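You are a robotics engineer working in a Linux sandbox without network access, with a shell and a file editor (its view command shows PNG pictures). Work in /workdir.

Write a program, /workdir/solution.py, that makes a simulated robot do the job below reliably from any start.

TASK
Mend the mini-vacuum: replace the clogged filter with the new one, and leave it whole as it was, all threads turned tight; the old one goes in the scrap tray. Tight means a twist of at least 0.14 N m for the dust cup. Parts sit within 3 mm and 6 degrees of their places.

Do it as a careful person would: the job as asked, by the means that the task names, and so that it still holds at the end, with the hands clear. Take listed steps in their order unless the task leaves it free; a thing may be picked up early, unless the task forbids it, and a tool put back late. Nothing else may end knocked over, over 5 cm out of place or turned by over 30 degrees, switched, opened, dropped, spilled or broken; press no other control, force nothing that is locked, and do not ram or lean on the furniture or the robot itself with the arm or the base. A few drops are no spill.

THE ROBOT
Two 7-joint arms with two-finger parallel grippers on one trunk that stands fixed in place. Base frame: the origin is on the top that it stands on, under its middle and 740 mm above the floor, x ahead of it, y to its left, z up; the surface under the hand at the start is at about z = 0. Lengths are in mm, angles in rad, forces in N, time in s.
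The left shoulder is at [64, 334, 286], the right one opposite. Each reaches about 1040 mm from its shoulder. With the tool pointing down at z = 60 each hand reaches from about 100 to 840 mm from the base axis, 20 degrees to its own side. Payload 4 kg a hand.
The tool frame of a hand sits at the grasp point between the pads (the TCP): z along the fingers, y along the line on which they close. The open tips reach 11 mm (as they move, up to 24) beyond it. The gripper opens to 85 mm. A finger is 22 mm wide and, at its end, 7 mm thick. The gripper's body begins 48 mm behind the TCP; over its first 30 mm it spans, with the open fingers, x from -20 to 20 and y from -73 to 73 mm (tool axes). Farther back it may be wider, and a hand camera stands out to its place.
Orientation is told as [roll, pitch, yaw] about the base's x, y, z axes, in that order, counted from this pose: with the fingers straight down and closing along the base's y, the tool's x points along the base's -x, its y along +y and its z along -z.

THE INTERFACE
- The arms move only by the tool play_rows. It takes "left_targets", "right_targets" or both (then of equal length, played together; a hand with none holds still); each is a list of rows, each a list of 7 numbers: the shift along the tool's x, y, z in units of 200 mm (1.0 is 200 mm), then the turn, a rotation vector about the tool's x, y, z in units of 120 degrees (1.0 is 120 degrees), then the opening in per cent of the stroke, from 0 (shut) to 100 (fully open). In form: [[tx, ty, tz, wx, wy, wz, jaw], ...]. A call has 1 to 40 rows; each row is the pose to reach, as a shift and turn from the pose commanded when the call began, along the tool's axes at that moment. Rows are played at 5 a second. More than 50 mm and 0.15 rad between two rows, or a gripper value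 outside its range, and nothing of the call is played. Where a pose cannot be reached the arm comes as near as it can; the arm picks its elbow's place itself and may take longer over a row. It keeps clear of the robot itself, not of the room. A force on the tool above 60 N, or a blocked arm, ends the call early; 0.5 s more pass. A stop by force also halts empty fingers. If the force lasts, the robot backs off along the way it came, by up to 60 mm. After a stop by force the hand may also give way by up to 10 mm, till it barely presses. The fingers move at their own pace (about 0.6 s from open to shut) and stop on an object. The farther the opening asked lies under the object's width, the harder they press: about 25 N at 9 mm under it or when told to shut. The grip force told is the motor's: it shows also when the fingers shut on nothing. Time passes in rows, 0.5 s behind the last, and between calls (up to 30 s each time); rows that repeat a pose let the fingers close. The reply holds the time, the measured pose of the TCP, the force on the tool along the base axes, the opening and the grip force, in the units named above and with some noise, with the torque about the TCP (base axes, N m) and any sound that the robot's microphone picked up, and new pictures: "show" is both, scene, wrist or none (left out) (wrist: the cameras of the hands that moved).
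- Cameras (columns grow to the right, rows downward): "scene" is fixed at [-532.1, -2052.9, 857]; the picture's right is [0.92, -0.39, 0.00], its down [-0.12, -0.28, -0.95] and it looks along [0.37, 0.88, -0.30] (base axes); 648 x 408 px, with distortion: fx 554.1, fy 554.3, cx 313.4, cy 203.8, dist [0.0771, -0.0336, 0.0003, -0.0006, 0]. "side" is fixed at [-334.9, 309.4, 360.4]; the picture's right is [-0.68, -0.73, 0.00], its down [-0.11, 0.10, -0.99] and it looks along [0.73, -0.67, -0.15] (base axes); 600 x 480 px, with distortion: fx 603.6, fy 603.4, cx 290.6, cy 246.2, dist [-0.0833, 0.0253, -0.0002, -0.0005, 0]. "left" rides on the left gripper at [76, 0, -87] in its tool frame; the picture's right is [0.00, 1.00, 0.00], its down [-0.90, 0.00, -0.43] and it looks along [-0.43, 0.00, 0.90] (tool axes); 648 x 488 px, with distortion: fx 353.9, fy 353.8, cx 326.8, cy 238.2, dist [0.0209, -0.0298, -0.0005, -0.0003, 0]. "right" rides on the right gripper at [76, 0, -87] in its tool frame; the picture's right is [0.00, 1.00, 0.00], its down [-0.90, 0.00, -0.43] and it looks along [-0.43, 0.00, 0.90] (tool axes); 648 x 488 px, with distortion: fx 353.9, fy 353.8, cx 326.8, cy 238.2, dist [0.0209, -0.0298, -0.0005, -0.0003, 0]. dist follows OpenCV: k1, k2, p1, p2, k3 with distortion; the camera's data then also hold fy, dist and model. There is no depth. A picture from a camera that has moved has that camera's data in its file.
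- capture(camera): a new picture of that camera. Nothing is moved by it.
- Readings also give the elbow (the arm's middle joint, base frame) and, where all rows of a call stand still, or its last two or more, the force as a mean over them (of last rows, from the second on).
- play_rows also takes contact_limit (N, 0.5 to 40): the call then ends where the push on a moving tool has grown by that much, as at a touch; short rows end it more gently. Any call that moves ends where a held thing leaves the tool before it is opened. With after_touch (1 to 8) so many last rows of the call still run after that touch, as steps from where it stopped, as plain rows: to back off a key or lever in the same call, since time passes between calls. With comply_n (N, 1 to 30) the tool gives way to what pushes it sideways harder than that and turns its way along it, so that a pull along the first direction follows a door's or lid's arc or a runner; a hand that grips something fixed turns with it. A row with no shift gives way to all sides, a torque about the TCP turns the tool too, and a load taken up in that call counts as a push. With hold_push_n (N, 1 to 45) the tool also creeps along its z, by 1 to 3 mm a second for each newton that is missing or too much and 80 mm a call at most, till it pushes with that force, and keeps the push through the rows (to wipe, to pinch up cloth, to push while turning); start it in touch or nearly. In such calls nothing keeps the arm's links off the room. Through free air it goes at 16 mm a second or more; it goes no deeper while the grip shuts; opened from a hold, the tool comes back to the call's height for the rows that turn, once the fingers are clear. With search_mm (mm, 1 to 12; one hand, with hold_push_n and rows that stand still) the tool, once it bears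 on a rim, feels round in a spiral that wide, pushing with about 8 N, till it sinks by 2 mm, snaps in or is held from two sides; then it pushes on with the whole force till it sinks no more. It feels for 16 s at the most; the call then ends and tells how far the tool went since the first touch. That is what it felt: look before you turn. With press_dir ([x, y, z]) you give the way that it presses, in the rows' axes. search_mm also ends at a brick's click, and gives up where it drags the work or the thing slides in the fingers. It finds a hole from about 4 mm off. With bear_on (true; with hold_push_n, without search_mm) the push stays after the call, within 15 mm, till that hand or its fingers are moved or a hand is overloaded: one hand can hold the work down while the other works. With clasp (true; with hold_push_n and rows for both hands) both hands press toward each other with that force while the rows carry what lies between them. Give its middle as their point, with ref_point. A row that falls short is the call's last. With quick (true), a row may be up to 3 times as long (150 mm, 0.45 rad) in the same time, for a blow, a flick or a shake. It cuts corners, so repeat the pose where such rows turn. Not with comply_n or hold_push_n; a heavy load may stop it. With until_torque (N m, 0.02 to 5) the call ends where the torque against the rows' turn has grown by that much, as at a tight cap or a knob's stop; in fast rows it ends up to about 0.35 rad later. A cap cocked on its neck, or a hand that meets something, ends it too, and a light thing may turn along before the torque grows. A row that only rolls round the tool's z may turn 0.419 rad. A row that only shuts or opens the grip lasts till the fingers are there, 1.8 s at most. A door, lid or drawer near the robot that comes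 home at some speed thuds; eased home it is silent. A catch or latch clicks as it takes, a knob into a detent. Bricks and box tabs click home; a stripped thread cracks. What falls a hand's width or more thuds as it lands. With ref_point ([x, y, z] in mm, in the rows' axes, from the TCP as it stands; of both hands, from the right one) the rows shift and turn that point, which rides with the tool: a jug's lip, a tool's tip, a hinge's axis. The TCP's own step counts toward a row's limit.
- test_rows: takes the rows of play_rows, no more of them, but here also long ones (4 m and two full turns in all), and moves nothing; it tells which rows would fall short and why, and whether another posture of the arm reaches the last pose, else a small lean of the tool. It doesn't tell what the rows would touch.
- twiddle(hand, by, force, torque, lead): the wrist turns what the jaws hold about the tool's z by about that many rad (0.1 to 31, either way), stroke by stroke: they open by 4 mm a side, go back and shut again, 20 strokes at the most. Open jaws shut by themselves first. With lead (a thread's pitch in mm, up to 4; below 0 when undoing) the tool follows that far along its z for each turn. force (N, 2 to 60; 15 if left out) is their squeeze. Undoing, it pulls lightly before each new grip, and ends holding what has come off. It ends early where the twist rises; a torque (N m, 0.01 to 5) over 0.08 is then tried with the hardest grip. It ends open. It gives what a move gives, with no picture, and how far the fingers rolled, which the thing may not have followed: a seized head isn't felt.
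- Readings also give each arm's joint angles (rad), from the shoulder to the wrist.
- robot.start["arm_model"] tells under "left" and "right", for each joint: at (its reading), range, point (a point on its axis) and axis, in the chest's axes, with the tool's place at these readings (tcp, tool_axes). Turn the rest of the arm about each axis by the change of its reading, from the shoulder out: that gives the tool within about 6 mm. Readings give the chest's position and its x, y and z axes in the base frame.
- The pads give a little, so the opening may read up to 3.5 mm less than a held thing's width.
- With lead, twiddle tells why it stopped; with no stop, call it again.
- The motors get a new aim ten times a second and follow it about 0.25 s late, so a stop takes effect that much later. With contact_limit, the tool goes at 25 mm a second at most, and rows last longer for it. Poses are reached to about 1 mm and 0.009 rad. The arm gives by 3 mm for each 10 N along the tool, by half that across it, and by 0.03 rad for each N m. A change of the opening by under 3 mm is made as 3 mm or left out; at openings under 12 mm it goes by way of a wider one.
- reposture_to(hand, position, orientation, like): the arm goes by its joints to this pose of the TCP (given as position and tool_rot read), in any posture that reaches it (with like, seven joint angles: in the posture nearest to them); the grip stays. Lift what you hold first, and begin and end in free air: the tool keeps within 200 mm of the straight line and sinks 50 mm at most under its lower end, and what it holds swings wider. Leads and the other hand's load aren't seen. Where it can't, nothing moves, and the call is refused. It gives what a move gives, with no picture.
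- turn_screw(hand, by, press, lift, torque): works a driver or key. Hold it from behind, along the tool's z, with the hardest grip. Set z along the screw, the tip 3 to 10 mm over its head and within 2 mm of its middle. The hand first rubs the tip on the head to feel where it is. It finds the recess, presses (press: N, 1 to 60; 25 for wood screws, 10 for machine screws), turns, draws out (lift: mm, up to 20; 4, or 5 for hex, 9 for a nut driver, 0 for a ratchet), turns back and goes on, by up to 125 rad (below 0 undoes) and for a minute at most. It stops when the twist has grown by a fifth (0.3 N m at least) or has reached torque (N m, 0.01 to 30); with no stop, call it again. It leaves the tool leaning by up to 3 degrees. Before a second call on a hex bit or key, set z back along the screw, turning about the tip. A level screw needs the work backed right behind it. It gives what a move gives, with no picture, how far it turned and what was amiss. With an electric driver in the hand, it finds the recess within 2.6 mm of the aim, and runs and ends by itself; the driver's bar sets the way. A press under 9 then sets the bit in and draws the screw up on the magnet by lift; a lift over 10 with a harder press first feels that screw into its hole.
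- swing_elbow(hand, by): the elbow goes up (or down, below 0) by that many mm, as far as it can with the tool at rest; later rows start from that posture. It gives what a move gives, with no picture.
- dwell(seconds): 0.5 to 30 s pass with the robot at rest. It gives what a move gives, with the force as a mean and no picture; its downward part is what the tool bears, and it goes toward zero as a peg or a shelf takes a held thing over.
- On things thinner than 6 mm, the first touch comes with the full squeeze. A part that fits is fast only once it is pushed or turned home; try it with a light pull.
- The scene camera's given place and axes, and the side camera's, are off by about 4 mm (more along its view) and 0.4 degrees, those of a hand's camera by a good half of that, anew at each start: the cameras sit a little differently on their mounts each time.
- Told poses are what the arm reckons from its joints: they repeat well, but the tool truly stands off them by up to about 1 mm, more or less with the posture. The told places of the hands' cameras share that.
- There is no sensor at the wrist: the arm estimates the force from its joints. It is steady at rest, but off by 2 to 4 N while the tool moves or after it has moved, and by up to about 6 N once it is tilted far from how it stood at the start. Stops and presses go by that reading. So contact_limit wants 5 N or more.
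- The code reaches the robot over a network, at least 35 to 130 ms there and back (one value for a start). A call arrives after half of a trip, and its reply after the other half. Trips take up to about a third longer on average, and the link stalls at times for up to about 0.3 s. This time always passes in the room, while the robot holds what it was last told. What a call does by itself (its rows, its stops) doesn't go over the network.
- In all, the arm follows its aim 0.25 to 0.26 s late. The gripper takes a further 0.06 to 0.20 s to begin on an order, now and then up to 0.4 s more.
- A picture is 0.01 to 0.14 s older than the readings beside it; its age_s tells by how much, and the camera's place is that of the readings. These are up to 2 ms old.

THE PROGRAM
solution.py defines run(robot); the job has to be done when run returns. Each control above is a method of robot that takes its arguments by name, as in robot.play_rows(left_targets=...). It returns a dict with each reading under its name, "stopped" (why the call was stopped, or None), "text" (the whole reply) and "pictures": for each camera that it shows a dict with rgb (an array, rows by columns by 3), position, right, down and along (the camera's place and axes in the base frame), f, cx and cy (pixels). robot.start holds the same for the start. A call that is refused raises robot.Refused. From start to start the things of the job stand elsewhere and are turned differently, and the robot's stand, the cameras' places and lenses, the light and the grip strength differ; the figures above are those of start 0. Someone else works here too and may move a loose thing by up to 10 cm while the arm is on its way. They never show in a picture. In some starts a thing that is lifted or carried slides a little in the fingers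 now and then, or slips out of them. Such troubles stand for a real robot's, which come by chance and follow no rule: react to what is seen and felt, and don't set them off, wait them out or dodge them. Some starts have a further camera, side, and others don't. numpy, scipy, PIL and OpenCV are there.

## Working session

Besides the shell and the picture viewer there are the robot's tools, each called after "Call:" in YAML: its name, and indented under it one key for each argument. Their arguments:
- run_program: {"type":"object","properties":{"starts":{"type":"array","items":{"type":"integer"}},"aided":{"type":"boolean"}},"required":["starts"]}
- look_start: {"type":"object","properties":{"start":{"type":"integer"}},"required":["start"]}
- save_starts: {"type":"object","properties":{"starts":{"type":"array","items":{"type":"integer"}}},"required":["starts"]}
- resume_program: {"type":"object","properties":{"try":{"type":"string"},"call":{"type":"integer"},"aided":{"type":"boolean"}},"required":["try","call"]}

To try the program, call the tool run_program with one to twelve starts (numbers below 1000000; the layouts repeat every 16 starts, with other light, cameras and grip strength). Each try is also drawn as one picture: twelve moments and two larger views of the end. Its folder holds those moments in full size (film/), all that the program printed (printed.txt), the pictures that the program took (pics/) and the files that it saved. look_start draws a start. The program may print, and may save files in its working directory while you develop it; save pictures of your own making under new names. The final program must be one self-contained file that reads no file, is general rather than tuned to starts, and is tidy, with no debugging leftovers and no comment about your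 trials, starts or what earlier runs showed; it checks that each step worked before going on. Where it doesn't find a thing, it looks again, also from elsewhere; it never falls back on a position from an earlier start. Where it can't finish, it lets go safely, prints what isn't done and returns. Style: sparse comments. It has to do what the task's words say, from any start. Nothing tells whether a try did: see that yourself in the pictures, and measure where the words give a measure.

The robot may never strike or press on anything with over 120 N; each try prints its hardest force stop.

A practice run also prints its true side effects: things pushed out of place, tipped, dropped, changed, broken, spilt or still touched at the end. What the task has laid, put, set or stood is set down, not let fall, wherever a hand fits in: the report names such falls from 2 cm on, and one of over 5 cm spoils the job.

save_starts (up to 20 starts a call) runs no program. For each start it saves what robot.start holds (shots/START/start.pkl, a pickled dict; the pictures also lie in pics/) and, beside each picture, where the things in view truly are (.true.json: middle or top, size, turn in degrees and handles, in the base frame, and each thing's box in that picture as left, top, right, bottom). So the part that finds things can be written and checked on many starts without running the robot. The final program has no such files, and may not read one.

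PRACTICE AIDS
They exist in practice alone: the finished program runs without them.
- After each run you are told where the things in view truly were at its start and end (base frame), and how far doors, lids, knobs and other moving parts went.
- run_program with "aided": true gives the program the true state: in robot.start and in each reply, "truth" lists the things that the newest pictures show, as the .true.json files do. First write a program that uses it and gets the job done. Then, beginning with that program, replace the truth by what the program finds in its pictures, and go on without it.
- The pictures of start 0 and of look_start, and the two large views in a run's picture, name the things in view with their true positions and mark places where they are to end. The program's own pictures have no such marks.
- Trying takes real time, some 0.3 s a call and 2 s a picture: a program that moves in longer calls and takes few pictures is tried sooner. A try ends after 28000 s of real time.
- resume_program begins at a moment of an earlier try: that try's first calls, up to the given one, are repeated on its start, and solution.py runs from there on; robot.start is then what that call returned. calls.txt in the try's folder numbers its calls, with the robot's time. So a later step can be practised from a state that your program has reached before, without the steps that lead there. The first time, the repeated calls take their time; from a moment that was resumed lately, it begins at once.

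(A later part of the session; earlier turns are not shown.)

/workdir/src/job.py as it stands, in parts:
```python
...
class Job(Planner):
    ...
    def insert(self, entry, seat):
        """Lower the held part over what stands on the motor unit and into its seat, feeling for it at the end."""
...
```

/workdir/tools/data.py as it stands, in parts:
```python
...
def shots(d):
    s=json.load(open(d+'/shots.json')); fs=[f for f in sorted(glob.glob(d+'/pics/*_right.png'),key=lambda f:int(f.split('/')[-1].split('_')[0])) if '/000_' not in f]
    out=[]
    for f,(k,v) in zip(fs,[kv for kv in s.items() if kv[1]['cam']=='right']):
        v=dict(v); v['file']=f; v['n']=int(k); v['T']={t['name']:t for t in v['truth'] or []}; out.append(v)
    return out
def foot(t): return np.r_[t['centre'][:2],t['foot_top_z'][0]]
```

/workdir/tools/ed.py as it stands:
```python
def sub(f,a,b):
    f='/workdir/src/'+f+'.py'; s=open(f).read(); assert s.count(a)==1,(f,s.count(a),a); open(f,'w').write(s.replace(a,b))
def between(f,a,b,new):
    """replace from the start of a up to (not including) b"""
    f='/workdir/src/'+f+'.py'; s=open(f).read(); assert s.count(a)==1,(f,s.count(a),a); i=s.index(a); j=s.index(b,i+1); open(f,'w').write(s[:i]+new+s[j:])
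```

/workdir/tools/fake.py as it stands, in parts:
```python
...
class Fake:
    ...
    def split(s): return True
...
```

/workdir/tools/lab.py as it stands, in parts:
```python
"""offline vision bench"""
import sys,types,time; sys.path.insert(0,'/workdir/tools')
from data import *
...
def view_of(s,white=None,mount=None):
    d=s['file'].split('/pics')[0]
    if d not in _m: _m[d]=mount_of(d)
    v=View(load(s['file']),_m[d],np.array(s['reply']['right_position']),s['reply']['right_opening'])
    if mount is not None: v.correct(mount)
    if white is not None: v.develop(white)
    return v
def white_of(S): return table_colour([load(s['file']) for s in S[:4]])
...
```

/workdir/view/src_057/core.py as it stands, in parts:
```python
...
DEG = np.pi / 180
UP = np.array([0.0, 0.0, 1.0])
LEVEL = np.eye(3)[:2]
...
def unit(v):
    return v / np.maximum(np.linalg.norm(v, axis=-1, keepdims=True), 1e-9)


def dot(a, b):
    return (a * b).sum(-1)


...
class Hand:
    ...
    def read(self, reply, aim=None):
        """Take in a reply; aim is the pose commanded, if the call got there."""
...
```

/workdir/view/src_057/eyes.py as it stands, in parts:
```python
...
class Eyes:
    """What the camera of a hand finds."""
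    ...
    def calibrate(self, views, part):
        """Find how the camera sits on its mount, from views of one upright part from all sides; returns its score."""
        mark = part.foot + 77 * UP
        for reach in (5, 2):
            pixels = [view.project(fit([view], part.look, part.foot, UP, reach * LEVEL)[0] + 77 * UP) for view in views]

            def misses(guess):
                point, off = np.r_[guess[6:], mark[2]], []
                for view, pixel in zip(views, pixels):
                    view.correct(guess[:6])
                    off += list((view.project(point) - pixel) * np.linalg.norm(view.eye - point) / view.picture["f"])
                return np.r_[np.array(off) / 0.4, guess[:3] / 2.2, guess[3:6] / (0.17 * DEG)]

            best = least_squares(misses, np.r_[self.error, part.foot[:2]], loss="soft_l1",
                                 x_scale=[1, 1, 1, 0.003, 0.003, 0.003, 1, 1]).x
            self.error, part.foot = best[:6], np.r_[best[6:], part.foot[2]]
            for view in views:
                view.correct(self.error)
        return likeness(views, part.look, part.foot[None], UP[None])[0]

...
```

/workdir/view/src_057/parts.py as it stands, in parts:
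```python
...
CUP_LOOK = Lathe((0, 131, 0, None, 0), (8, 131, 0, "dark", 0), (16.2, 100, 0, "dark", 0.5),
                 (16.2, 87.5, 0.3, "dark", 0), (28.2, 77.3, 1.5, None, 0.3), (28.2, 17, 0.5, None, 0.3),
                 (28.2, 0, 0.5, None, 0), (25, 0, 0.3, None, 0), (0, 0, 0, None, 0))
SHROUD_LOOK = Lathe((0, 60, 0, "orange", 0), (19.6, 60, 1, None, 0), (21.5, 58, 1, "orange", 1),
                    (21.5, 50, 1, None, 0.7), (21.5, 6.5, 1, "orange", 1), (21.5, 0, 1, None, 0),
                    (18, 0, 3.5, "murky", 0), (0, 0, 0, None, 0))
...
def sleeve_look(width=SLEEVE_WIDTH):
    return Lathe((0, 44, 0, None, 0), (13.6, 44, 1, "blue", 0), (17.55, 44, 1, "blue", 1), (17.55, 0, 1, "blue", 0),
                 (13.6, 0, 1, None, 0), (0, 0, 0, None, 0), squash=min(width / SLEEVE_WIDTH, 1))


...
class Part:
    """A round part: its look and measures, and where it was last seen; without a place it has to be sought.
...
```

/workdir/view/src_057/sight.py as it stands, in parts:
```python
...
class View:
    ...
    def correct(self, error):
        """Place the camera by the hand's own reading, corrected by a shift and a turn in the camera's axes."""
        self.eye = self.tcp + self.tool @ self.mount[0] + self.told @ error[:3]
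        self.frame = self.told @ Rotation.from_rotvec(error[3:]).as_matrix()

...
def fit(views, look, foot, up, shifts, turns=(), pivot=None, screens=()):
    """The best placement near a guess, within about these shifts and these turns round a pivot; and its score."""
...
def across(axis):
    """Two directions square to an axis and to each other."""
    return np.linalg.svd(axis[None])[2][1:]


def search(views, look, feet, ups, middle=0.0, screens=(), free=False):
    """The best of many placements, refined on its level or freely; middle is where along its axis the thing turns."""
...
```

```bash
cd /workdir && cat > /tmp/e3.py <<'E'
import sys; sys.path.insert(0,'/workdir/tools')
from ed import sub
s=open('/workdir/src/eyes.py').read()
a=s[s.index('        mark = part.foot + 77 * UP'):s.index('            best = least_squares(')]
sub('eyes',a,'''        shoulder = 77 * UP
        for reach in (5, 2):
            places = []
            for view in views:
                shifts = reach * np.vstack([LEVEL, 1.5 * unit(view.eye - part.foot - shoulder)])
                places.append((fit([view], part.look, part.foot, UP, shifts)[0] + shoulder - view.eye) @ view.frame)

            def misses(guess):
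                """Each view tells the bearing well, and the distance, by the part's size, less well."""
                off = []
                for view, place in zip(views, places):
                    view.correct(guess[:6])
                    miss = (np.r_[guess[6:], part.foot[2]] + shoulder - view.eye) @ view.frame - place
                    off += [*across(place) @ miss / 0.4, unit(place) @ miss * 220 ** 2 / dot(place, place)]
                return np.r_[off, guess[:3] / [2.2, 2.2, 3.5], guess[3:6] / (0.17 * DEG)]

''')
E
python3 /tmp/e3.py; cat > /tmp/v5.py <<'E'
import sys; sys.path.insert(0,'/workdir/tools')
from lab import *
import re,glob,pickle
from multiprocessing import Pool
def one(d):
  try:
    L=open(d+'/log.txt').read().split('\n'); T='\n'.join(L); c=re.findall(r'calib (\S+) (.*)',T)
    if len(c)!=2: return None
    S=shots(d); w=white_of(S); old=np.array(S[-1]['error']); foot0=np.array(list(map(float,c[1][1].split()[6:9])))
    E=Eyes.__new__(Eyes); E.error=np.zeros(6); vs=[view_of(S[i],w,E.error) for i in range(7)]
    if not all('overview' in S[i]['who'] for i in range(4)) or 'overview' in S[4]['who']: return None
    cup=Part("c",CUP_LOOK,28,86,118,85,nozzle=45); cup.foot=foot0+[1.5,-1,0]
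    s1=E.calibrate(vs[:4],cup); s2=E.calibrate(vs,cup)
    out={'n':int(d.split('start')[1]),'s':(float(c[0][0]),s1,float(c[1][0]),s2),'e':(old,E.error)}; n=None
    for i,l in enumerate(L):
        m=re.search(r'PIC#(\d+)',l)
        if m: n=int(m[1])
        if 'held mesh' in l and 'hand' not in out and 'lift' in L[i-1]:
            g=np.array(list(map(float,re.search(r'in\[(.*?)\]',l)[1].split()))); r=[]
            for e in (old,E.error):
                v=view_of(S[n],w,e); f,u,_=fit([v],SHROUD_LOOK,v.tcp+v.tool@g,-v.tool[:,2],3*v.tool.T,[.02*v.tool[:,1]],v.tcp); r.append((f-v.tcp)@v.tool-[0,0,42])
            out['hand']=r
        if l.startswith('   locate') and 'err[' in l and ' stand ' in l and 'approach' in L[i-1] or l.startswith('   locate') and 'err[' in l and ' table ' in l and 'approach' in L[i-1] and ' ax[' not in l:
            name=l.split()[1]; look={'foam':sleeve_look(),'mesh':SHROUD_LOOK}.get(name)
            at=np.array([float(x) for x in re.search(r'at\[(.*?)\]',l)[1].split()]); er=np.array([float(x) for x in re.search(r'err\[(.*?)\]',l)[1].split()])
            if look is None or abs(er[2])>1 or np.hypot(*er[:2])>5: continue
            r=[]
            for e in (old,E.error):
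                v=view_of(S[n],w,e); R=np.array([-v.tool[:2,0]/np.hypot(*v.tool[:2,0]),v.tool[:2,1]]); r.append(R@(fit([v],look,at,UP,4*LEVEL)[0]-at+er)[:2])
            out.setdefault('loc',[]).append(r)
    return out
  except Exception as e: return None
if __name__=='__main__':
    R=[r for r in Pool(8).map(one,sorted(glob.glob('/workdir/runs/05[3-8]_*')+glob.glob('/workdir/runs/04[078]_*'))) if r]
    print(len(R),'scores',np.mean([r['s'] for r in R],0),np.min([r['s'] for r in R],0))
    H=np.array([r['hand'] for r in R if 'hand' in r]); print('in hand old/new median',np.median(H,0),'iqr',np.percentile(H,75,0)-np.percentile(H,25,0),sep='\n')
    Lc=np.array([x for r in R for x in r.get('loc',[])]); print('locate',len(Lc),'mean',Lc.mean(0).ravel(),'std',Lc.std(0).ravel())
    for r in R:
        if r['n'] in (634,626,636,603): print(r['n'],r['e'][1]*[1,1,1,57,57,57],np.ravel(r['hand']))
    e=np.array([r['e'][1] for r in R])*[1,1,1,57,57,57]; print(e.mean(0),e.std(0))
E
OMP_NUM_THREADS=1 timeout 570 python3 /tmp/v5.py 2>&1 | tail -16
```

```text
108 scores [0.8  0.83 0.82 0.83] [0.61 0.74 0.67 0.75]
in hand old/new median
[[-0.11  0.09  0.05]
 [-0.02  0.05  0.08]]
iqr
[[0.85 0.29 1.38]
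 [0.69 0.3  0.69]]
locate 284 mean [-0.45  0.05 -0.44  0.04] std [0.57 0.44 0.58 0.44]
603 [ 1.65  2.16  3.64 -0.    0.33 -0.02] [ 1.01  0.13 -1.95  0.63 -0.01 -0.23]
626 [ 3.72 -1.63  5.9  -0.11 -0.08  0.05] [ 0.93 -0.3  -2.9   0.45 -0.3   0.16]
634 [ 2.08 -2.26 -9.49 -0.1   0.02 -0.04] [-3.91  0.18  6.21 -2.04 -0.2   0.83]
636 [-3.11 -1.38  0.48 -0.11  0.07 -0.01] [ 0.16  0.13 -0.72  0.13  0.12 -0.59]
[-0.05 -0.18 -1.04 -0.11  0.05 -0.01] [1.66 1.81 2.58 0.12 0.12 0.07]
```

```bash
cd /workdir; cat > /tmp/e4.py <<'E'
import sys; sys.path.insert(0,'/workdir/tools')
from ed import sub
sub('plan','''abs(foot[2] - part.seat) < 5.5:''','''-12 < foot[2] - part.seat < 5.5:''')
E
python3 /tmp/e4.py; grep -n "^Trying\|  find\|locate\|search" runs/058_start636/log.txt | tail -62 | cut -c1-110 | head -30; cat /tmp/why.py | head -30; cat tools/scene.py | head -40
```

```text
55:   locate dust cup 0.79 table at[450.6 -327.4 0.0]
61:   locate mesh shroud 1.00 stand at[330.5 -200.3 118.0]
64:   locate mesh shroud 0.94 stand at[330.3 -200.2 118.0]
80:   locate mesh shroud 0.91 table at[466.2 -145.8 0.0]
83:   locate foam sleeve 0.81 stand at[330.5 -200.0 118.0]
86:   locate foam sleeve 0.88 stand at[330.9 -199.7 118.0]
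94:Trying again: the foam sleeve slipped out of the fingers.
105:   search 39015 0.80 298.9 -333.4 0.0 | 0.14 0.99 0.00
106:   locate dust cup 0.83 table at[451.4 -326.8 0.0]
107:   locate mesh shroud 0.83 table at[466.8 -144.8 0.0]
108:   locate new filter 0.72 table at[189.7 -359.0 0.0]
109:   search 14208 0.86 319.5 -64.5 0.0 | 0.00 0.00 1.00
110:   search 14208 0.89 319.6 -64.5 44.0 | 0.00 0.00 -1.00
111:   search 112968 0.39 314.4 -80.8 17.5 | 0.30 0.95 0.00
112:   search 30000 0.00 False
113:   find foam sleeve True table at[319.6 -64.5 0.0]
116:   locate clogged filter 0.84 stand at[329.3 -199.8 110.0]
119:   locate clogged filter 0.85 stand at[329.7 -200.6 110.0]
135:   locate clogged filter 0.84 tray at[314.4 -335.4 4.0]
138:   locate new filter 0.74 table at[190.1 -360.4 0.0]
141:   locate new filter 0.77 table at[189.9 -360.4 0.0]
160:   locate new filter 0.95 stand at[328.7 -201.2 110.0]
161:Trying again: the hand cannot get at the foam sleeve.
171:   search 39015 0.75 299.2 -333.6 0.0 | 0.13 0.99 0.00
172:   locate dust cup 0.84 table at[451.3 -326.9 0.0]
173:   locate mesh shroud 0.86 table at[466.4 -145.0 0.0]
174:   locate clogged filter 0.84 tray at[314.8 -335.0 4.0]
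175:   search 13388 0.84 319.8 -64.7 0.0 | 0.00 0.00 1.00
176:   search 13388 0.87 319.7 -64.7 44.0 | 0.00 0.00 -1.00
177:   search 105624 0.39 314.6 -80.6 17.5 | 0.32 0.95 0.00
import sys; sys.path.insert(0,'/workdir/tools')
from scene import *
run=sys.argv[1]; name=sys.argv[2]
J,S,V,pic=state(run,first(run,'cannot get at'))
J.eyes.table_views+=[V(i) for i in range(pic+1,pic+5)] if len(sys.argv)>3 else []
p=getattr(J,name); print(J.stand,p.foot,p.axis,p.place,[(q.name[:4],q.place) for q in J.parts])
for gape,be in p.grips:
    poses,cost=J.grasps(p,gape,be); ok=np.isfinite(cost); print('gape',gape,ok.sum(),'of',len(ok))
    for q,c in sorted(zip(poses[ok].tolist(),cost[ok]),key=lambda x:x[1])[:8]: print('   ',np.round(q[:3]),np.round(np.array(q[3:])/DEG),round(c,1))
    st=np.maximum(J.right.strain(poses),J.right.strain(raised(poses,GATE))); f=np.isfinite(st); print('  reachable',f.sum())
    sol=J.solids(J.right,[p]); cl=np.array([np.min([clearance(J.right,raised(poses[f],u),gape,[s],floor=-99) for u in (0,40,85)],0) for s in sol])
    for i in np.argsort(-cl.min(0))[:8]: print('   ',poses[f][i][:3].round(),(poses[f][i][3:]/DEG).round(),'room %.0f solid %d'%(cl[:,i].min(),cl[:,i].argmin()),'self %.0f'%clearance(J.right,poses[f][i][None],gape,p.solids())[0])
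    for place in (TABLE,FLAT): J.standing_cost={}; print(' ',place,np.min(J.choose_grasp(p,place,gape,be)[1]))
J.standing_cost={}
poses,cost=J.grasps(p,p.gape); ok=np.flatnonzero(np.isfinite(cost)); feet,ups=gripped(p,poses,False)
spots,cr=J.free_spots(p,FLAT); print('spots',len(spots),(spots[:,:2]-J.stand).round().astype(int).tolist()[::4])
for i in ok[np.argsort(cost[ok])][:8]:
    ih=feet[i],ups[i]; lean=np.copysign(90*DEG,slant(ih)); q,c=J.landings(p,ih,spots,cr,YAWS[::3],lean,2); q=q[np.isfinite(c)]
    f,u=q[:,:3]+axes(q)@ih[0],axes(q)@ih[1]
    rl=np.isfinite(J.rate_lying(p,f,u,True)) if len(q) else []
    rm=np.all([J.room(p,f+reach*u-p.radius*UP,FLAT)>=5 for reach in (p.radius/2,p.length-p.radius/2)],0) if len(q) else []
    print(poses[i][:3].round(),(poses[i][3:]/DEG).round(),'slant %.0f'%(slant(ih)/DEG),'landings',len(q),'standable',np.sum(rl),'room',np.sum(rm),'both',np.sum(np.logical_and(rl,rm)))
print({round(k/DEG):round(v,1) for k,v in J.standing_cost.items()})
"""rebuild the planner's state from a dev log up to a line"""
import sys,re,pickle; sys.path.insert(0,'/workdir/tools')
from lab import *
import lab
class Rb:
    class Refused(Exception): pass
    def __init__(s,i): s.start=pickle.load(open(f'/workdir/shots/{i%16}/start.pkl','rb'))
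def state(run,line):
    d='/workdir/runs/'+run; J=Job(Rb(int(run.split('start')[1]))); S,V=views(d); L=open(d+'/log.txt').read().split('\n')[:line]; pic=0
    for l in L:
        m=re.match(r'   calib .* (\S+) (\S+) \S+$',l)
        if m: J.stand=np.array([float(m[1]),float(m[2])])
        m=re.search(r'PIC#(\d+)',l)
        if m: pic=int(m[1])
    for p in J.parts[:4]: p.place,p.foot,p.axis=STAND,np.r_[J.stand,p.seat],UP
    for s in S[:pic+1]:
        for t in s['truth'] or []:
            if t['name']=='scrap': J.tray=np.r_[t['top'][:2],t['yaw']*DEG]
    if J.tray is None:
        for l in L:
            m=re.match(r'   search 39015 (\S+) (\S+) (\S+) \S+ \| (\S+) (\S+)',l)
            if m and float(m[1])>.5: J.tray=np.array([float(m[2]),float(m[3]),np.arctan2(float(m[5]),float(m[4]))])
    for l in L:
        m=re.match(r'   (?:locate|find|held) (\w+ \w+) .*?(\w+) at\[([^\]]*)\](?: ax\[([^\]]*)\])?',l)
        if m:
            p=[p for p in J.parts if p.name==m[1]][0]; p.place=None if m[2] in('None','hand') else m[2]; p.foot=np.array(m[3].split(),float); p.axis=unit(np.array(m[4].split(),float)) if m[4] else UP
    J.left.pose=J.left.unwound([530,190,440,160*DEG,HOLD_TILT]); J.eyes.table_views=[V(i) for i in range(4)]; J.eyes.white=white_of(S)
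    return J,S,V,pic
def first(run,pat,k=0):
    return [i for i,l in enumerate(open(f'/workdir/runs/{run}/log.txt')) if re.search(pat,l)][k]
```

```bash
cd /workdir; wc -l src/*.py solution.py; ls view | head -30; cat build.sh; cat tools/scene.py | head -60; cat /tmp/why.py | head -60
```

```text
   303 src/core.py
    90 src/dev.py
    15 src/exp.py
   111 src/eyes.py
   662 src/job.py
   106 src/parts.py
   305 src/plan.py
   274 src/sight.py
    24 src/truth_eyes.py
  1846 solution.py
  3736 total
a.png
b.png
c.png
m.png
m1.png
m2.png
scenes.png
solution_044.py
solution_049.py
src_034
src_043
src_044
src_046
src_047
src_048
src_049
src_050
src_053
src_055
src_057
src_v1
src_v2a
z.png
#!/bin/bash
# build.sh dev|final
cd /workdir/src
case $1 in
 dev) cat core.py sight.py parts.py eyes.py plan.py job.py dev.py ;;
 final) cat core.py sight.py parts.py eyes.py plan.py job.py ;;
esac > ../solution.py
python3 -c "import ast;ast.parse(open('/workdir/solution.py').read())" && wc -l ../solution.py
"""rebuild the planner's state from a dev log up to a line"""
import sys,re,pickle; sys.path.insert(0,'/workdir/tools')
from lab import *
import lab
class Rb:
    class Refused(Exception): pass
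    def __init__(s,i): s.start=pickle.load(open(f'/workdir/shots/{i%16}/start.pkl','rb'))
def state(run,line):
    d='/workdir/runs/'+run; J=Job(Rb(int(run.split('start')[1]))); S,V=views(d); L=open(d+'/log.txt').read().split('\n')[:line]; pic=0
    for l in L:
        m=re.match(r'   calib .* (\S+) (\S+) \S+$',l)
        if m: J.stand=np.array([float(m[1]),float(m[2])])
        m=re.search(r'PIC#(\d+)',l)
        if m: pic=int(m[1])
    for p in J.parts[:4]: p.place,p.foot,p.axis=STAND,np.r_[J.stand,p.seat],UP
    for s in S[:pic+1]:
        for t in s['truth'] or []:
            if t['name']=='scrap': J.tray=np.r_[t['top'][:2],t['yaw']*DEG]
    if J.tray is None:
        for l in L:
            m=re.match(r'   search 39015 (\S+) (\S+) (\S+) \S+ \| (\S+) (\S+)',l)
            if m and float(m[1])>.5: J.tray=np.array([float(m[2]),float(m[3]),np.arctan2(float(m[5]),float(m[4]))])
    for l in L:
        m=re.match(r'   (?:locate|find|held) (\w+ \w+) .*?(\w+) at\[([^\]]*)\](?: ax\[([^\]]*)\])?',l)
        if m:
            p=[p for p in J.parts if p.name==m[1]][0]; p.place=None if m[2] in('None','hand') else m[2]; p.foot=np.array(m[3].split(),float); p.axis=unit(np.array(m[4].split(),float)) if m[4] else UP
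    J.left.pose=J.left.unwound([530,190,440,160*DEG,HOLD_TILT]); J.eyes.table_views=[V(i) for i in range(4)]; J.eyes.white=white_of(S)
    return J,S,V,pic
def first(run,pat,k=0):
    return [i for i,l in enumerate(open(f'/workdir/runs/{run}/log.txt')) if re.search(pat,l)][k]
import sys; sys.path.insert(0,'/workdir/tools')
from scene import *
run=sys.argv[1]; name=sys.argv[2]
J,S,V,pic=state(run,first(run,'cannot get at'))
J.eyes.table_views+=[V(i) for i in range(pic+1,pic+5)] if len(sys.argv)>3 else []
p=getattr(J,name); print(J.stand,p.foot,p.axis,p.place,[(q.name[:4],q.place) for q in J.parts])
for gape,be in p.grips:
    poses,cost=J.grasps(p,gape,be); ok=np.isfinite(cost); print('gape',gape,ok.sum(),'of',len(ok))
    for q,c in sorted(zip(poses[ok].tolist(),cost[ok]),key=lambda x:x[1])[:8]: print('   ',np.round(q[:3]),np.round(np.array(q[3:])/DEG),round(c,1))
    st=np.maximum(J.right.strain(poses),J.right.strain(raised(poses,GATE))); f=np.isfinite(st); print('  reachable',f.sum())
    sol=J.solids(J.right,[p]); cl=np.array([np.min([clearance(J.right,raised(poses[f],u),gape,[s],floor=-99) for u in (0,40,85)],0) for s in sol])
    for i in np.argsort(-cl.min(0))[:8]: print('   ',poses[f][i][:3].round(),(poses[f][i][3:]/DEG).round(),'room %.0f solid %d'%(cl[:,i].min(),cl[:,i].argmin()),'self %.0f'%clearance(J.right,poses[f][i][None],gape,p.solids())[0])
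    for place in (TABLE,FLAT): J.standing_cost={}; print(' ',place,np.min(J.choose_grasp(p,place,gape,be)[1]))
J.standing_cost={}
poses,cost=J.grasps(p,p.gape); ok=np.flatnonzero(np.isfinite(cost)); feet,ups=gripped(p,poses,False)
spots,cr=J.free_spots(p,FLAT); print('spots',len(spots),(spots[:,:2]-J.stand).round().astype(int).tolist()[::4])
for i in ok[np.argsort(cost[ok])][:8]:
    ih=feet[i],ups[i]; lean=np.copysign(90*DEG,slant(ih)); q,c=J.landings(p,ih,spots,cr,YAWS[::3],lean,2); q=q[np.isfinite(c)]
    f,u=q[:,:3]+axes(q)@ih[0],axes(q)@ih[1]
    rl=np.isfinite(J.rate_lying(p,f,u,True)) if len(q) else []
    rm=np.all([J.room(p,f+reach*u-p.radius*UP,FLAT)>=5 for reach in (p.radius/2,p.length-p.radius/2)],0) if len(q) else []
    print(poses[i][:3].round(),(poses[i][3:]/DEG).round(),'slant %.0f'%(slant(ih)/DEG),'landings',len(q),'standable',np.sum(rl),'room',np.sum(rm),'both',np.sum(np.logical_and(rl,rm)))
print({round(k/DEG):round(v,1) for k,v in J.standing_cost.items()})
```

```bash
cd /workdir; cat src/plan.py
```

```text
YAWS = np.arange(0, 360, 6) * DEG
TILTS = np.array([0, 10, -10, 20, -20, 30, -30, 40, -40, 50, -50]) * DEG
LYING_GRIPS = np.array([0.65, 0.8, 0.5, 0.3])
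SPARE = 5


def spread(points, yaws, tilts):
    """All poses with these TCP points, yaws and tilts."""
    points = np.atleast_2d(points)
    index, yaw, tilt = (each.ravel() for each in np.meshgrid(np.arange(len(points)), yaws, tilts, indexing="ij"))
    return np.c_[points[index], yaw, tilt]


def slant(in_hand):
    """The tilt of the hand at which a part, held that way, is upright; nil for one held by its ends."""
    x, y, z = in_hand[1]
    return np.arctan2(-x, y * y - z)


def carrying(feet, yaws, in_hand, lean=0.0):
    """Poses that bring the foot of a held part to these points, with its axis leaning this far toward the yaws."""
    poses = np.c_[feet, yaws, np.full(len(feet), wrap(slant(in_hand) - lean))]
    poses[:, :3] -= axes(poses) @ in_hand[0]
    return poses


def gripped(part, poses, by_ends):
    """Foot and axis of a part in the tool frame, once the fingers at these poses have centred and squared it."""
    tools = axes(poses)
    ups = unit(part.axis @ tools * ([0, 1, 0] if by_ends else [1, 0, 1]))
    middles = np.einsum("...ij,...i->...j", tools, part.middle - poses[..., :3]) * [1, 0, 1]
    return middles - part.length / 2 * ups, ups


def tip_height(poses, opening):
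    return poses[..., 2] - fingertip(opening) * np.cos(poses[..., 4]) - 11 * abs(np.sin(poses[..., 4]))


def nearness(poses, pose):
    return np.exp(-np.linalg.norm((poses - pose) / [30, 30, 30, 0.4, 0.2], axis=1))


def possible(plan):
    return np.isfinite(plan[1]).any()


def outlook(plan, spare):
    """The cost of a plan if so many of its best poses should turn out to be out of the way."""
    return np.sort(plan[1])[spare:].min(initial=np.inf)


class Planner:
    """What is known of the workplace, and the choice of poses in it."""

    def __init__(self, robot):
        self.left, self.right = Hand(robot, "left"), Hand(robot, "right")
        self.eyes = Eyes(robot, self.right)
        self.cup = Part("dust cup", CUP_LOOK, 28, 86, CUP_SEAT, 85, nozzle=45)
        self.shroud = Part("mesh shroud", SHROUD_LOOK, 21.5, 60, 118, 42, sway=15 * DEG)
        self.sleeve = Part("foam sleeve", sleeve_look(), 17.5, 44, 118, 38, sway=17 * DEG)
        self.old = Part("clogged filter", filter_look("tan", "brown", 1), 13, 60, 110, 50)
        self.new = Part("new filter", filter_look("white", "pale", 0.7), 13, 60, 110, 50)
        self.parts = [self.cup, self.shroud, self.sleeve, self.old, self.new]
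        self.stand = self.tray = self.held = self.in_hand = None
        self.taken_spots, self.awkward_spots, self.standing_cost = [], [], {}

    def settle(self, part, foot, axis):
        """Note where a part is and what it rests on."""
        if part is self.sleeve and axis[2] < -0.5:
            foot, axis = foot + part.height * axis, -axis
        part.foot, part.axis = foot, axis
        if axis[2] > 0.99 and np.linalg.norm(foot[:2] - self.stand) < 6 and -12 < foot[2] - part.seat < 5.5:
            part.place, part.foot, part.axis = STAND, np.r_[foot[:2], part.seat], UP
        elif part.middle[2] > part.length / 2 + 12:
            part.place = PERCHED
        elif self.tray is not None and tray_solid(self.tray)(part.middle * [1, 1, 0]) < -10:
            part.place = TRAY
        else:
            part.place = TABLE

    def things(self, without=(), motor=True):
        """The solids of the vacuum, the tray and the parts."""
        foot = np.r_[self.stand, 0]
        found = [cylinder(foot, 24, NECK), cylinder(foot, 28, 118)] if motor else []
        if self.tray is not None:
            found.append(tray_solid(self.tray, hollow=True))
        return found + [solid for part in self.parts if part.place and part not in without for solid in part.solids()]

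    def depth(self):
        """How far behind the stand the table is clear; a part that has rolled further shows that there is room."""
        backs = [part.middle[0] + part.length / 2 * abs(part.axis[0]) + part.radius * np.hypot(*part.axis[1:])
                 for part in self.parts if part.place == TABLE]
        return np.clip(max(backs, default=0) - self.stand[0], LEAST_DEPTH, MOST_DEPTH)

    def doubt(self, foot):
        """Far back, a drawing on a leaflet may pass for a part."""
        return 0.15 * (foot is not None and foot[0] - self.stand[0] > LEAST_DEPTH)

    def solids(self, hand, without=(), other_arm=True, motor=True):
        """All that a hand has to keep clear of."""
        other = self.left if hand is self.right else self.right
        found = trunk() + [cylinder(hand.shoulder * [1, 1, 0], 57, 330)]
        if other_arm:
            found.append(balls(*other.body(other.pose, other.opening)))
        if self.stand is None:
            return found + [block((400, -200), (500, 900, 268))]
        return found + bench(self.stand, self.depth()) + self.taken_spots + self.things([self.held, *without], motor)

    def rate(self, poses, opening, solids, least=5.0):
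        """Cost of working at each pose, coming down from above; infinite where it won't do."""
        hand = self.right
        cost = np.maximum(hand.strain(poses), hand.strain(raised(poses, GATE)))
        room = np.where(np.isfinite(cost) & (abs(poses[:, 4]) < 76 * DEG), np.inf, -np.inf)
        for up in (0, 40, GATE):
            fine = np.flatnonzero(room >= least)
            for batch in np.array_split(fine, len(fine) // 300 + 1):
                here = clearance(hand, raised(poses[batch], up), opening, solids, floor=-2 - least)
                room[batch] = np.minimum(room[batch], here)
        cost += np.where(room < least, np.inf, 3 * np.exp(-np.maximum(room - least, 0) / 9))
        return cost + 2 * poses[:, 4] ** 2 + 0.8 * (abs(poses[:, 4]) > 0.1)

    def rate_on_stand(self, part, poses):
        """Cost of poses on the vacuum's axis, where the fingers work close to the neck."""
        stack = [other for other in self.parts if other.place == STAND] + [part]
        cost = self.rate(poses, part.gape, self.solids(self.right, stack, motor=False), least=0)
        return np.where(tip_height(poses, 2 * part.radius) > NECK + 1, cost, np.inf)

    def grasps(self, part, gape, by_ends=False):
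        """Poses to grip a part at, with their cost."""
        rise, heading = part.axis[2], np.arctan2(part.axis[1], part.axis[0])
        if by_ends:
            skews, alongs = [90, 90], [part.length / 2]
        elif abs(rise) > 0.6:
            skews, alongs = [0, 0], [part.grip if rise > 0 else part.height - part.grip]
        else:
            skews, alongs = [0, 0, 18, 18, -18, -18] if abs(rise) < 0.2 else [0, 0], part.height * LYING_GRIPS
        yaws = YAWS if abs(rise) > 0.99 else heading + np.multiply(skews, DEG) + np.pi * np.arange(len(skews))
        tilts = [0] if part is self.cup and part.place == STAND else TILTS
        poses = spread(part.foot + np.outer(alongs, part.axis), yaws, tilts)
        extra = np.repeat(np.arange(len(alongs)), len(yaws) * len(tilts))
        back = -axes(poses)[:, :, 2]
        aside = np.c_[unit(back - (back @ part.axis)[:, None] * part.axis), np.zeros((len(poses), 2))]
        if rise > 0.6:
            steep = poses[:, 4] > 0.5
            poses = np.vstack([poses, (poses + 7 * aside)[steep], (poses + 12 * aside)[steep]])
            extra = np.r_[extra, extra[steep] + 1.5, extra[steep] + 5]
        else:
            poses, extra = poses + part.shallow * aside, extra + 8 * abs(axes(poses)[:, :, 1] @ part.axis)
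        poses = self.right.unwound(poses)
        if np.linalg.norm(part.middle[:2] - self.stand) < 25:
            cost = self.rate_on_stand(part, poses)
        else:
            solids = self.solids(self.right, [part])
            cost = self.rate(poses, gape, solids, least=5 if rise > 0.99 and gape == part.gape else 0)
            shut = part.length if by_ends else SQUASHED if part is self.sleeve else 2 * part.radius
            cost[clearance(self.right, poses, shut, solids, floor=-np.inf) < 0] = np.inf
        return poses, np.where(clearance(self.right, poses, gape, part.solids()) > 0, cost + extra, np.inf)

    def room(self, part, spots, place):
        """How far a part's side would be from other things at these spots; nil where no bare table was seen.
        Laid flat, it may cross a marking."""
        apart = np.min([solid(spots + 8 * UP) for solid in self.solids(self.right, [part])], 0)
        bare = self.eyes.bare(spots, part.radius + 2) > (0.65 if place == FLAT else 0.9)
        return (np.minimum(apart, tray_solid(self.tray)(spots)) - part.radius) * bare

    def free_spots(self, part, place):
        """Spots of bare table for a part, and how much each would crowd what is needed later."""
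        spots = grid(self.stand + (10, -30), 182, 14)
        apart = self.room(part, spots, place)
        spots, crowding = spots[apart > 14], 2 * np.exp(-apart[apart > 14] / 20)
        needed = [(other.foot, 9 if other is self.new or other.axis[2] < 0.9 else 3)
                  for other in self.parts if other.place and other is not part]
        for point, weight in needed + [(self.tray, 5)] + [(spot, 12) for spot in self.awkward_spots]:
            crowding += weight * np.exp(-np.linalg.norm(spots[:, :2] - point[:2], axis=1) / 55)
        return spots, crowding

    def placings(self, part, place, in_hand):
        """Poses that set a part, held that way, down in a place, with their cost."""
        held_at = slant(in_hand)
        if place == STAND:
            yaws = YAWS - part.spin
            poses = self.right.unwound(carrying(np.tile(np.r_[self.stand, part.seat], (len(yaws), 1)), yaws, in_hand))
            return poses, self.rate_on_stand(part, poses)
        if place == TRAY:
            lean = 90 * DEG * np.round(held_at / (90 * DEG)) if abs(held_at) > 1 else 0.0
            offsets = np.array([(x, y) for x in (0, -14, 14, -27, 27) for y in (0, -16, 16)
                                if not lean or abs(x) + abs(y) < 15])
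            spots = np.r_[self.tray[:2], TRAY_FLOOR] + offsets @ level(self.tray[2] + np.array([0, np.pi / 2]))
            return self.landings(part, in_hand, spots, np.linalg.norm(offsets, axis=1) / 30, YAWS, lean, 5)
        spots, crowding = self.free_spots(part, place)
        if place == TABLE:
            plan = self.landings(part, in_hand, spots, crowding, YAWS[::3], 0.0, 10)
            if np.isfinite(outlook(plan, SPARE)) or not part.sway:
                return plan
            return self.landings(part, in_hand, spots, crowding + 3, YAWS[::3], np.copysign(part.sway, held_at), 6)
        if place == INVERTED:
            return self.landings(part, in_hand, spots, crowding, YAWS[::3], np.pi, 10)
        lean = 0.0 if abs(in_hand[1][1]) > 0.5 else np.copysign(90 * DEG, held_at)
        poses, cost = self.landings(part, in_hand, spots, crowding, YAWS[::3], lean, 2)
        poses, cost = poses[np.isfinite(cost)], cost[np.isfinite(cost)]
        feet, ups = poses[:, :3] + axes(poses) @ in_hand[0], axes(poses) @ in_hand[1]
        if len(cost):
            steep = abs(held_at) > 105 * DEG
            anywhere = part is self.held or steep and part.axis[2] < -0.6
            cost += np.minimum(self.rate_lying(part, feet, ups, steep), 30 if anywhere else np.inf)
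            for reach in (part.radius / 2, part.length - part.radius / 2):
                cost[self.room(part, feet + reach * ups - part.radius * UP, place) < 5] = np.inf
        return poses, cost

    def landings(self, part, in_hand, spots, extra, yaws, lean, least):
        """Poses that rest a held part on these spots with this lean, with their cost."""
        poses = carrying(np.repeat(spots, len(yaws), 0), np.tile(yaws, len(spots)), in_hand, lean)
        ups = axes(poses) @ in_hand[1]
        middles = part.radius * np.hypot(ups[:, 0], ups[:, 1]) + part.length / 2 * abs(ups[:, 2])
        poses[:, :3] += middles[:, None] * UP - part.length / 2 * ups
        poses = self.right.unwound(poses)
        cost = self.rate(poses, part.gape_for(in_hand), self.solids(self.right, [part]), least)
        return poses, cost + np.repeat(extra, len(yaws))

    def rate_lying(self, part, feet, ups, steep):
        """Cost of standing a part up from where it would lie. After a steep grip, it is a gain already if the part
        can then be taken from straight above and laid down once more."""
        cost, solids = np.full(len(feet), np.inf), self.solids(self.right, [part])
        along = part.height * LYING_GRIPS[0]
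        self.standing_cost[0] = 15 if steep else np.inf
        for tilt in [0, *TILTS[abs(TILTS) > 15 * DEG]]:
            turn = np.pi * (tilt > 0)
            if tilt not in self.standing_cost:
                up, _, above = axes(np.r_[0, 0, 0, turn, tilt])
                in_hand = -part.shallow * above - along * up, up
                self.standing_cost[tilt] = outlook(self.placings(part, TABLE, in_hand), 2 * SPARE)
            if np.isfinite(self.standing_cost[tilt]):
                yaws = np.arctan2(ups[:, 1], ups[:, 0]) + turn
                poses = self.right.unwound(np.c_[feet + along * ups + part.shallow * UP, yaws, 0 * yaws + tilt])
                cost = np.minimum(cost, self.standing_cost[tilt] + self.rate(poses, part.gape, solids))
        return cost

    def choose_grasp(self, part, place, gape, by_ends):
        """Grasps with their cost, which includes that of setting the part down in its next place."""
        poses, cost = self.grasps(part, gape, by_ends)
        feet, ups = gripped(part, poses, by_ends)
        coarse = np.c_[feet / 4, ups * 12].round().astype(int)
        kinds = np.unique(coarse, axis=0, return_inverse=True)[1].ravel()
        total, tried, spare = np.full(len(poses), np.inf), set(), SPARE if place in ASIDE else 0
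        for i in np.argsort(cost):
            if np.isinf(cost[i]) or np.isfinite(total).any() and cost[i] > cost[total.argmin()] + 1.5:
                break
            if kinds[i] not in tried:
                tried.add(kinds[i])
                same = kinds == kinds[i]
                plan = self.placings(part, place, (feet[i], ups[i]))
                total[same] = cost[same] + min(outlook(plan, spare), outlook(plan, 0) + 10 if place == FLAT else np.inf)
        return poses, total

    def next_step(self, part, goal):
        """The next place for a part on its way to a goal and the grip for that, or None. One that has fallen over is
        first stood up, or laid so that it can be. The sleeve's ends are alike, so either may become its foot."""
        self.standing_cost = {}
        places = [goal, TABLE] if part.axis[2] > 0.6 else [TRAY] * (goal == TRAY) + [TABLE, FLAT]
        places += [INVERTED] * bool(part.axis[2] < -0.6)
        ends = [(part.foot, part.axis)]
        if part is self.sleeve and part.lean > 0.8:
            ends.append((part.foot + part.height * part.axis, -part.axis))
        for place, (gape, by_ends), end in product(dict.fromkeys(places), part.grips, ends):
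            part.foot, part.axis = end
            if not (by_ends and place == TABLE) and possible(self.choose_grasp(part, place, gape, by_ends)):
                return place, gape, by_ends
        return None

    def blocker(self, part, goal):
        """The part that has to be moved before this one can be, and its next step."""
        others = [other for other in self.parts if other.place == TABLE and other is not part]
        for other in sorted(others, key=lambda other: np.linalg.norm(other.middle - part.middle)):
            other.place = None
            freed = self.next_step(part, goal)
            other.place = TABLE
            step = freed and self.next_step(other, TABLE)
            if step:
                return other, step
        part.place = None
        raise Trouble(f"the hand cannot get at the {part.name}")

    def resting(self, part, centre):
        """Placements on the table or in the tray in which a part may be: upright, upside down, lying."""
        solids = trunk() + bench(self.stand, MOST_DEPTH) + self.things([part])
        for step, axis in ((4, UP), (4, -UP), (7, None)):
            spots = grid(centre, 280, step)
            spots = spots[np.min([solid(spots + part.radius * UP) for solid in solids], 0) > 0.3 * part.radius]
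            if self.tray is not None:
                spots[tray_solid(self.tray)(spots) < 0, 2] = TRAY_FLOOR
            if axis is None:
                spots, ways = headed(spots + part.radius * UP, np.arange(0, 360, 15))
                yield spots - part.length / 2 * ways, ways
            else:
                yield spots + part.length * (axis[2] < 0) * UP, axis

    def perching(self, part):
        """Placements on top of the motor unit, straight or askew."""
        dice = np.random.default_rng(2)
        leans, heights = 75 * DEG * dice.random((30000, 1)) ** 1.5, 60 * dice.random(30000)
        ups = np.cos(leans) * UP + np.sin(leans) * level(dice.uniform(0, 2 * np.pi, 30000))
        spots = self.stand + dice.normal(size=(30000, 2)) * 6 - 12 * ups[:, :2]
        return np.c_[spots, part.seat + heights], ups
```

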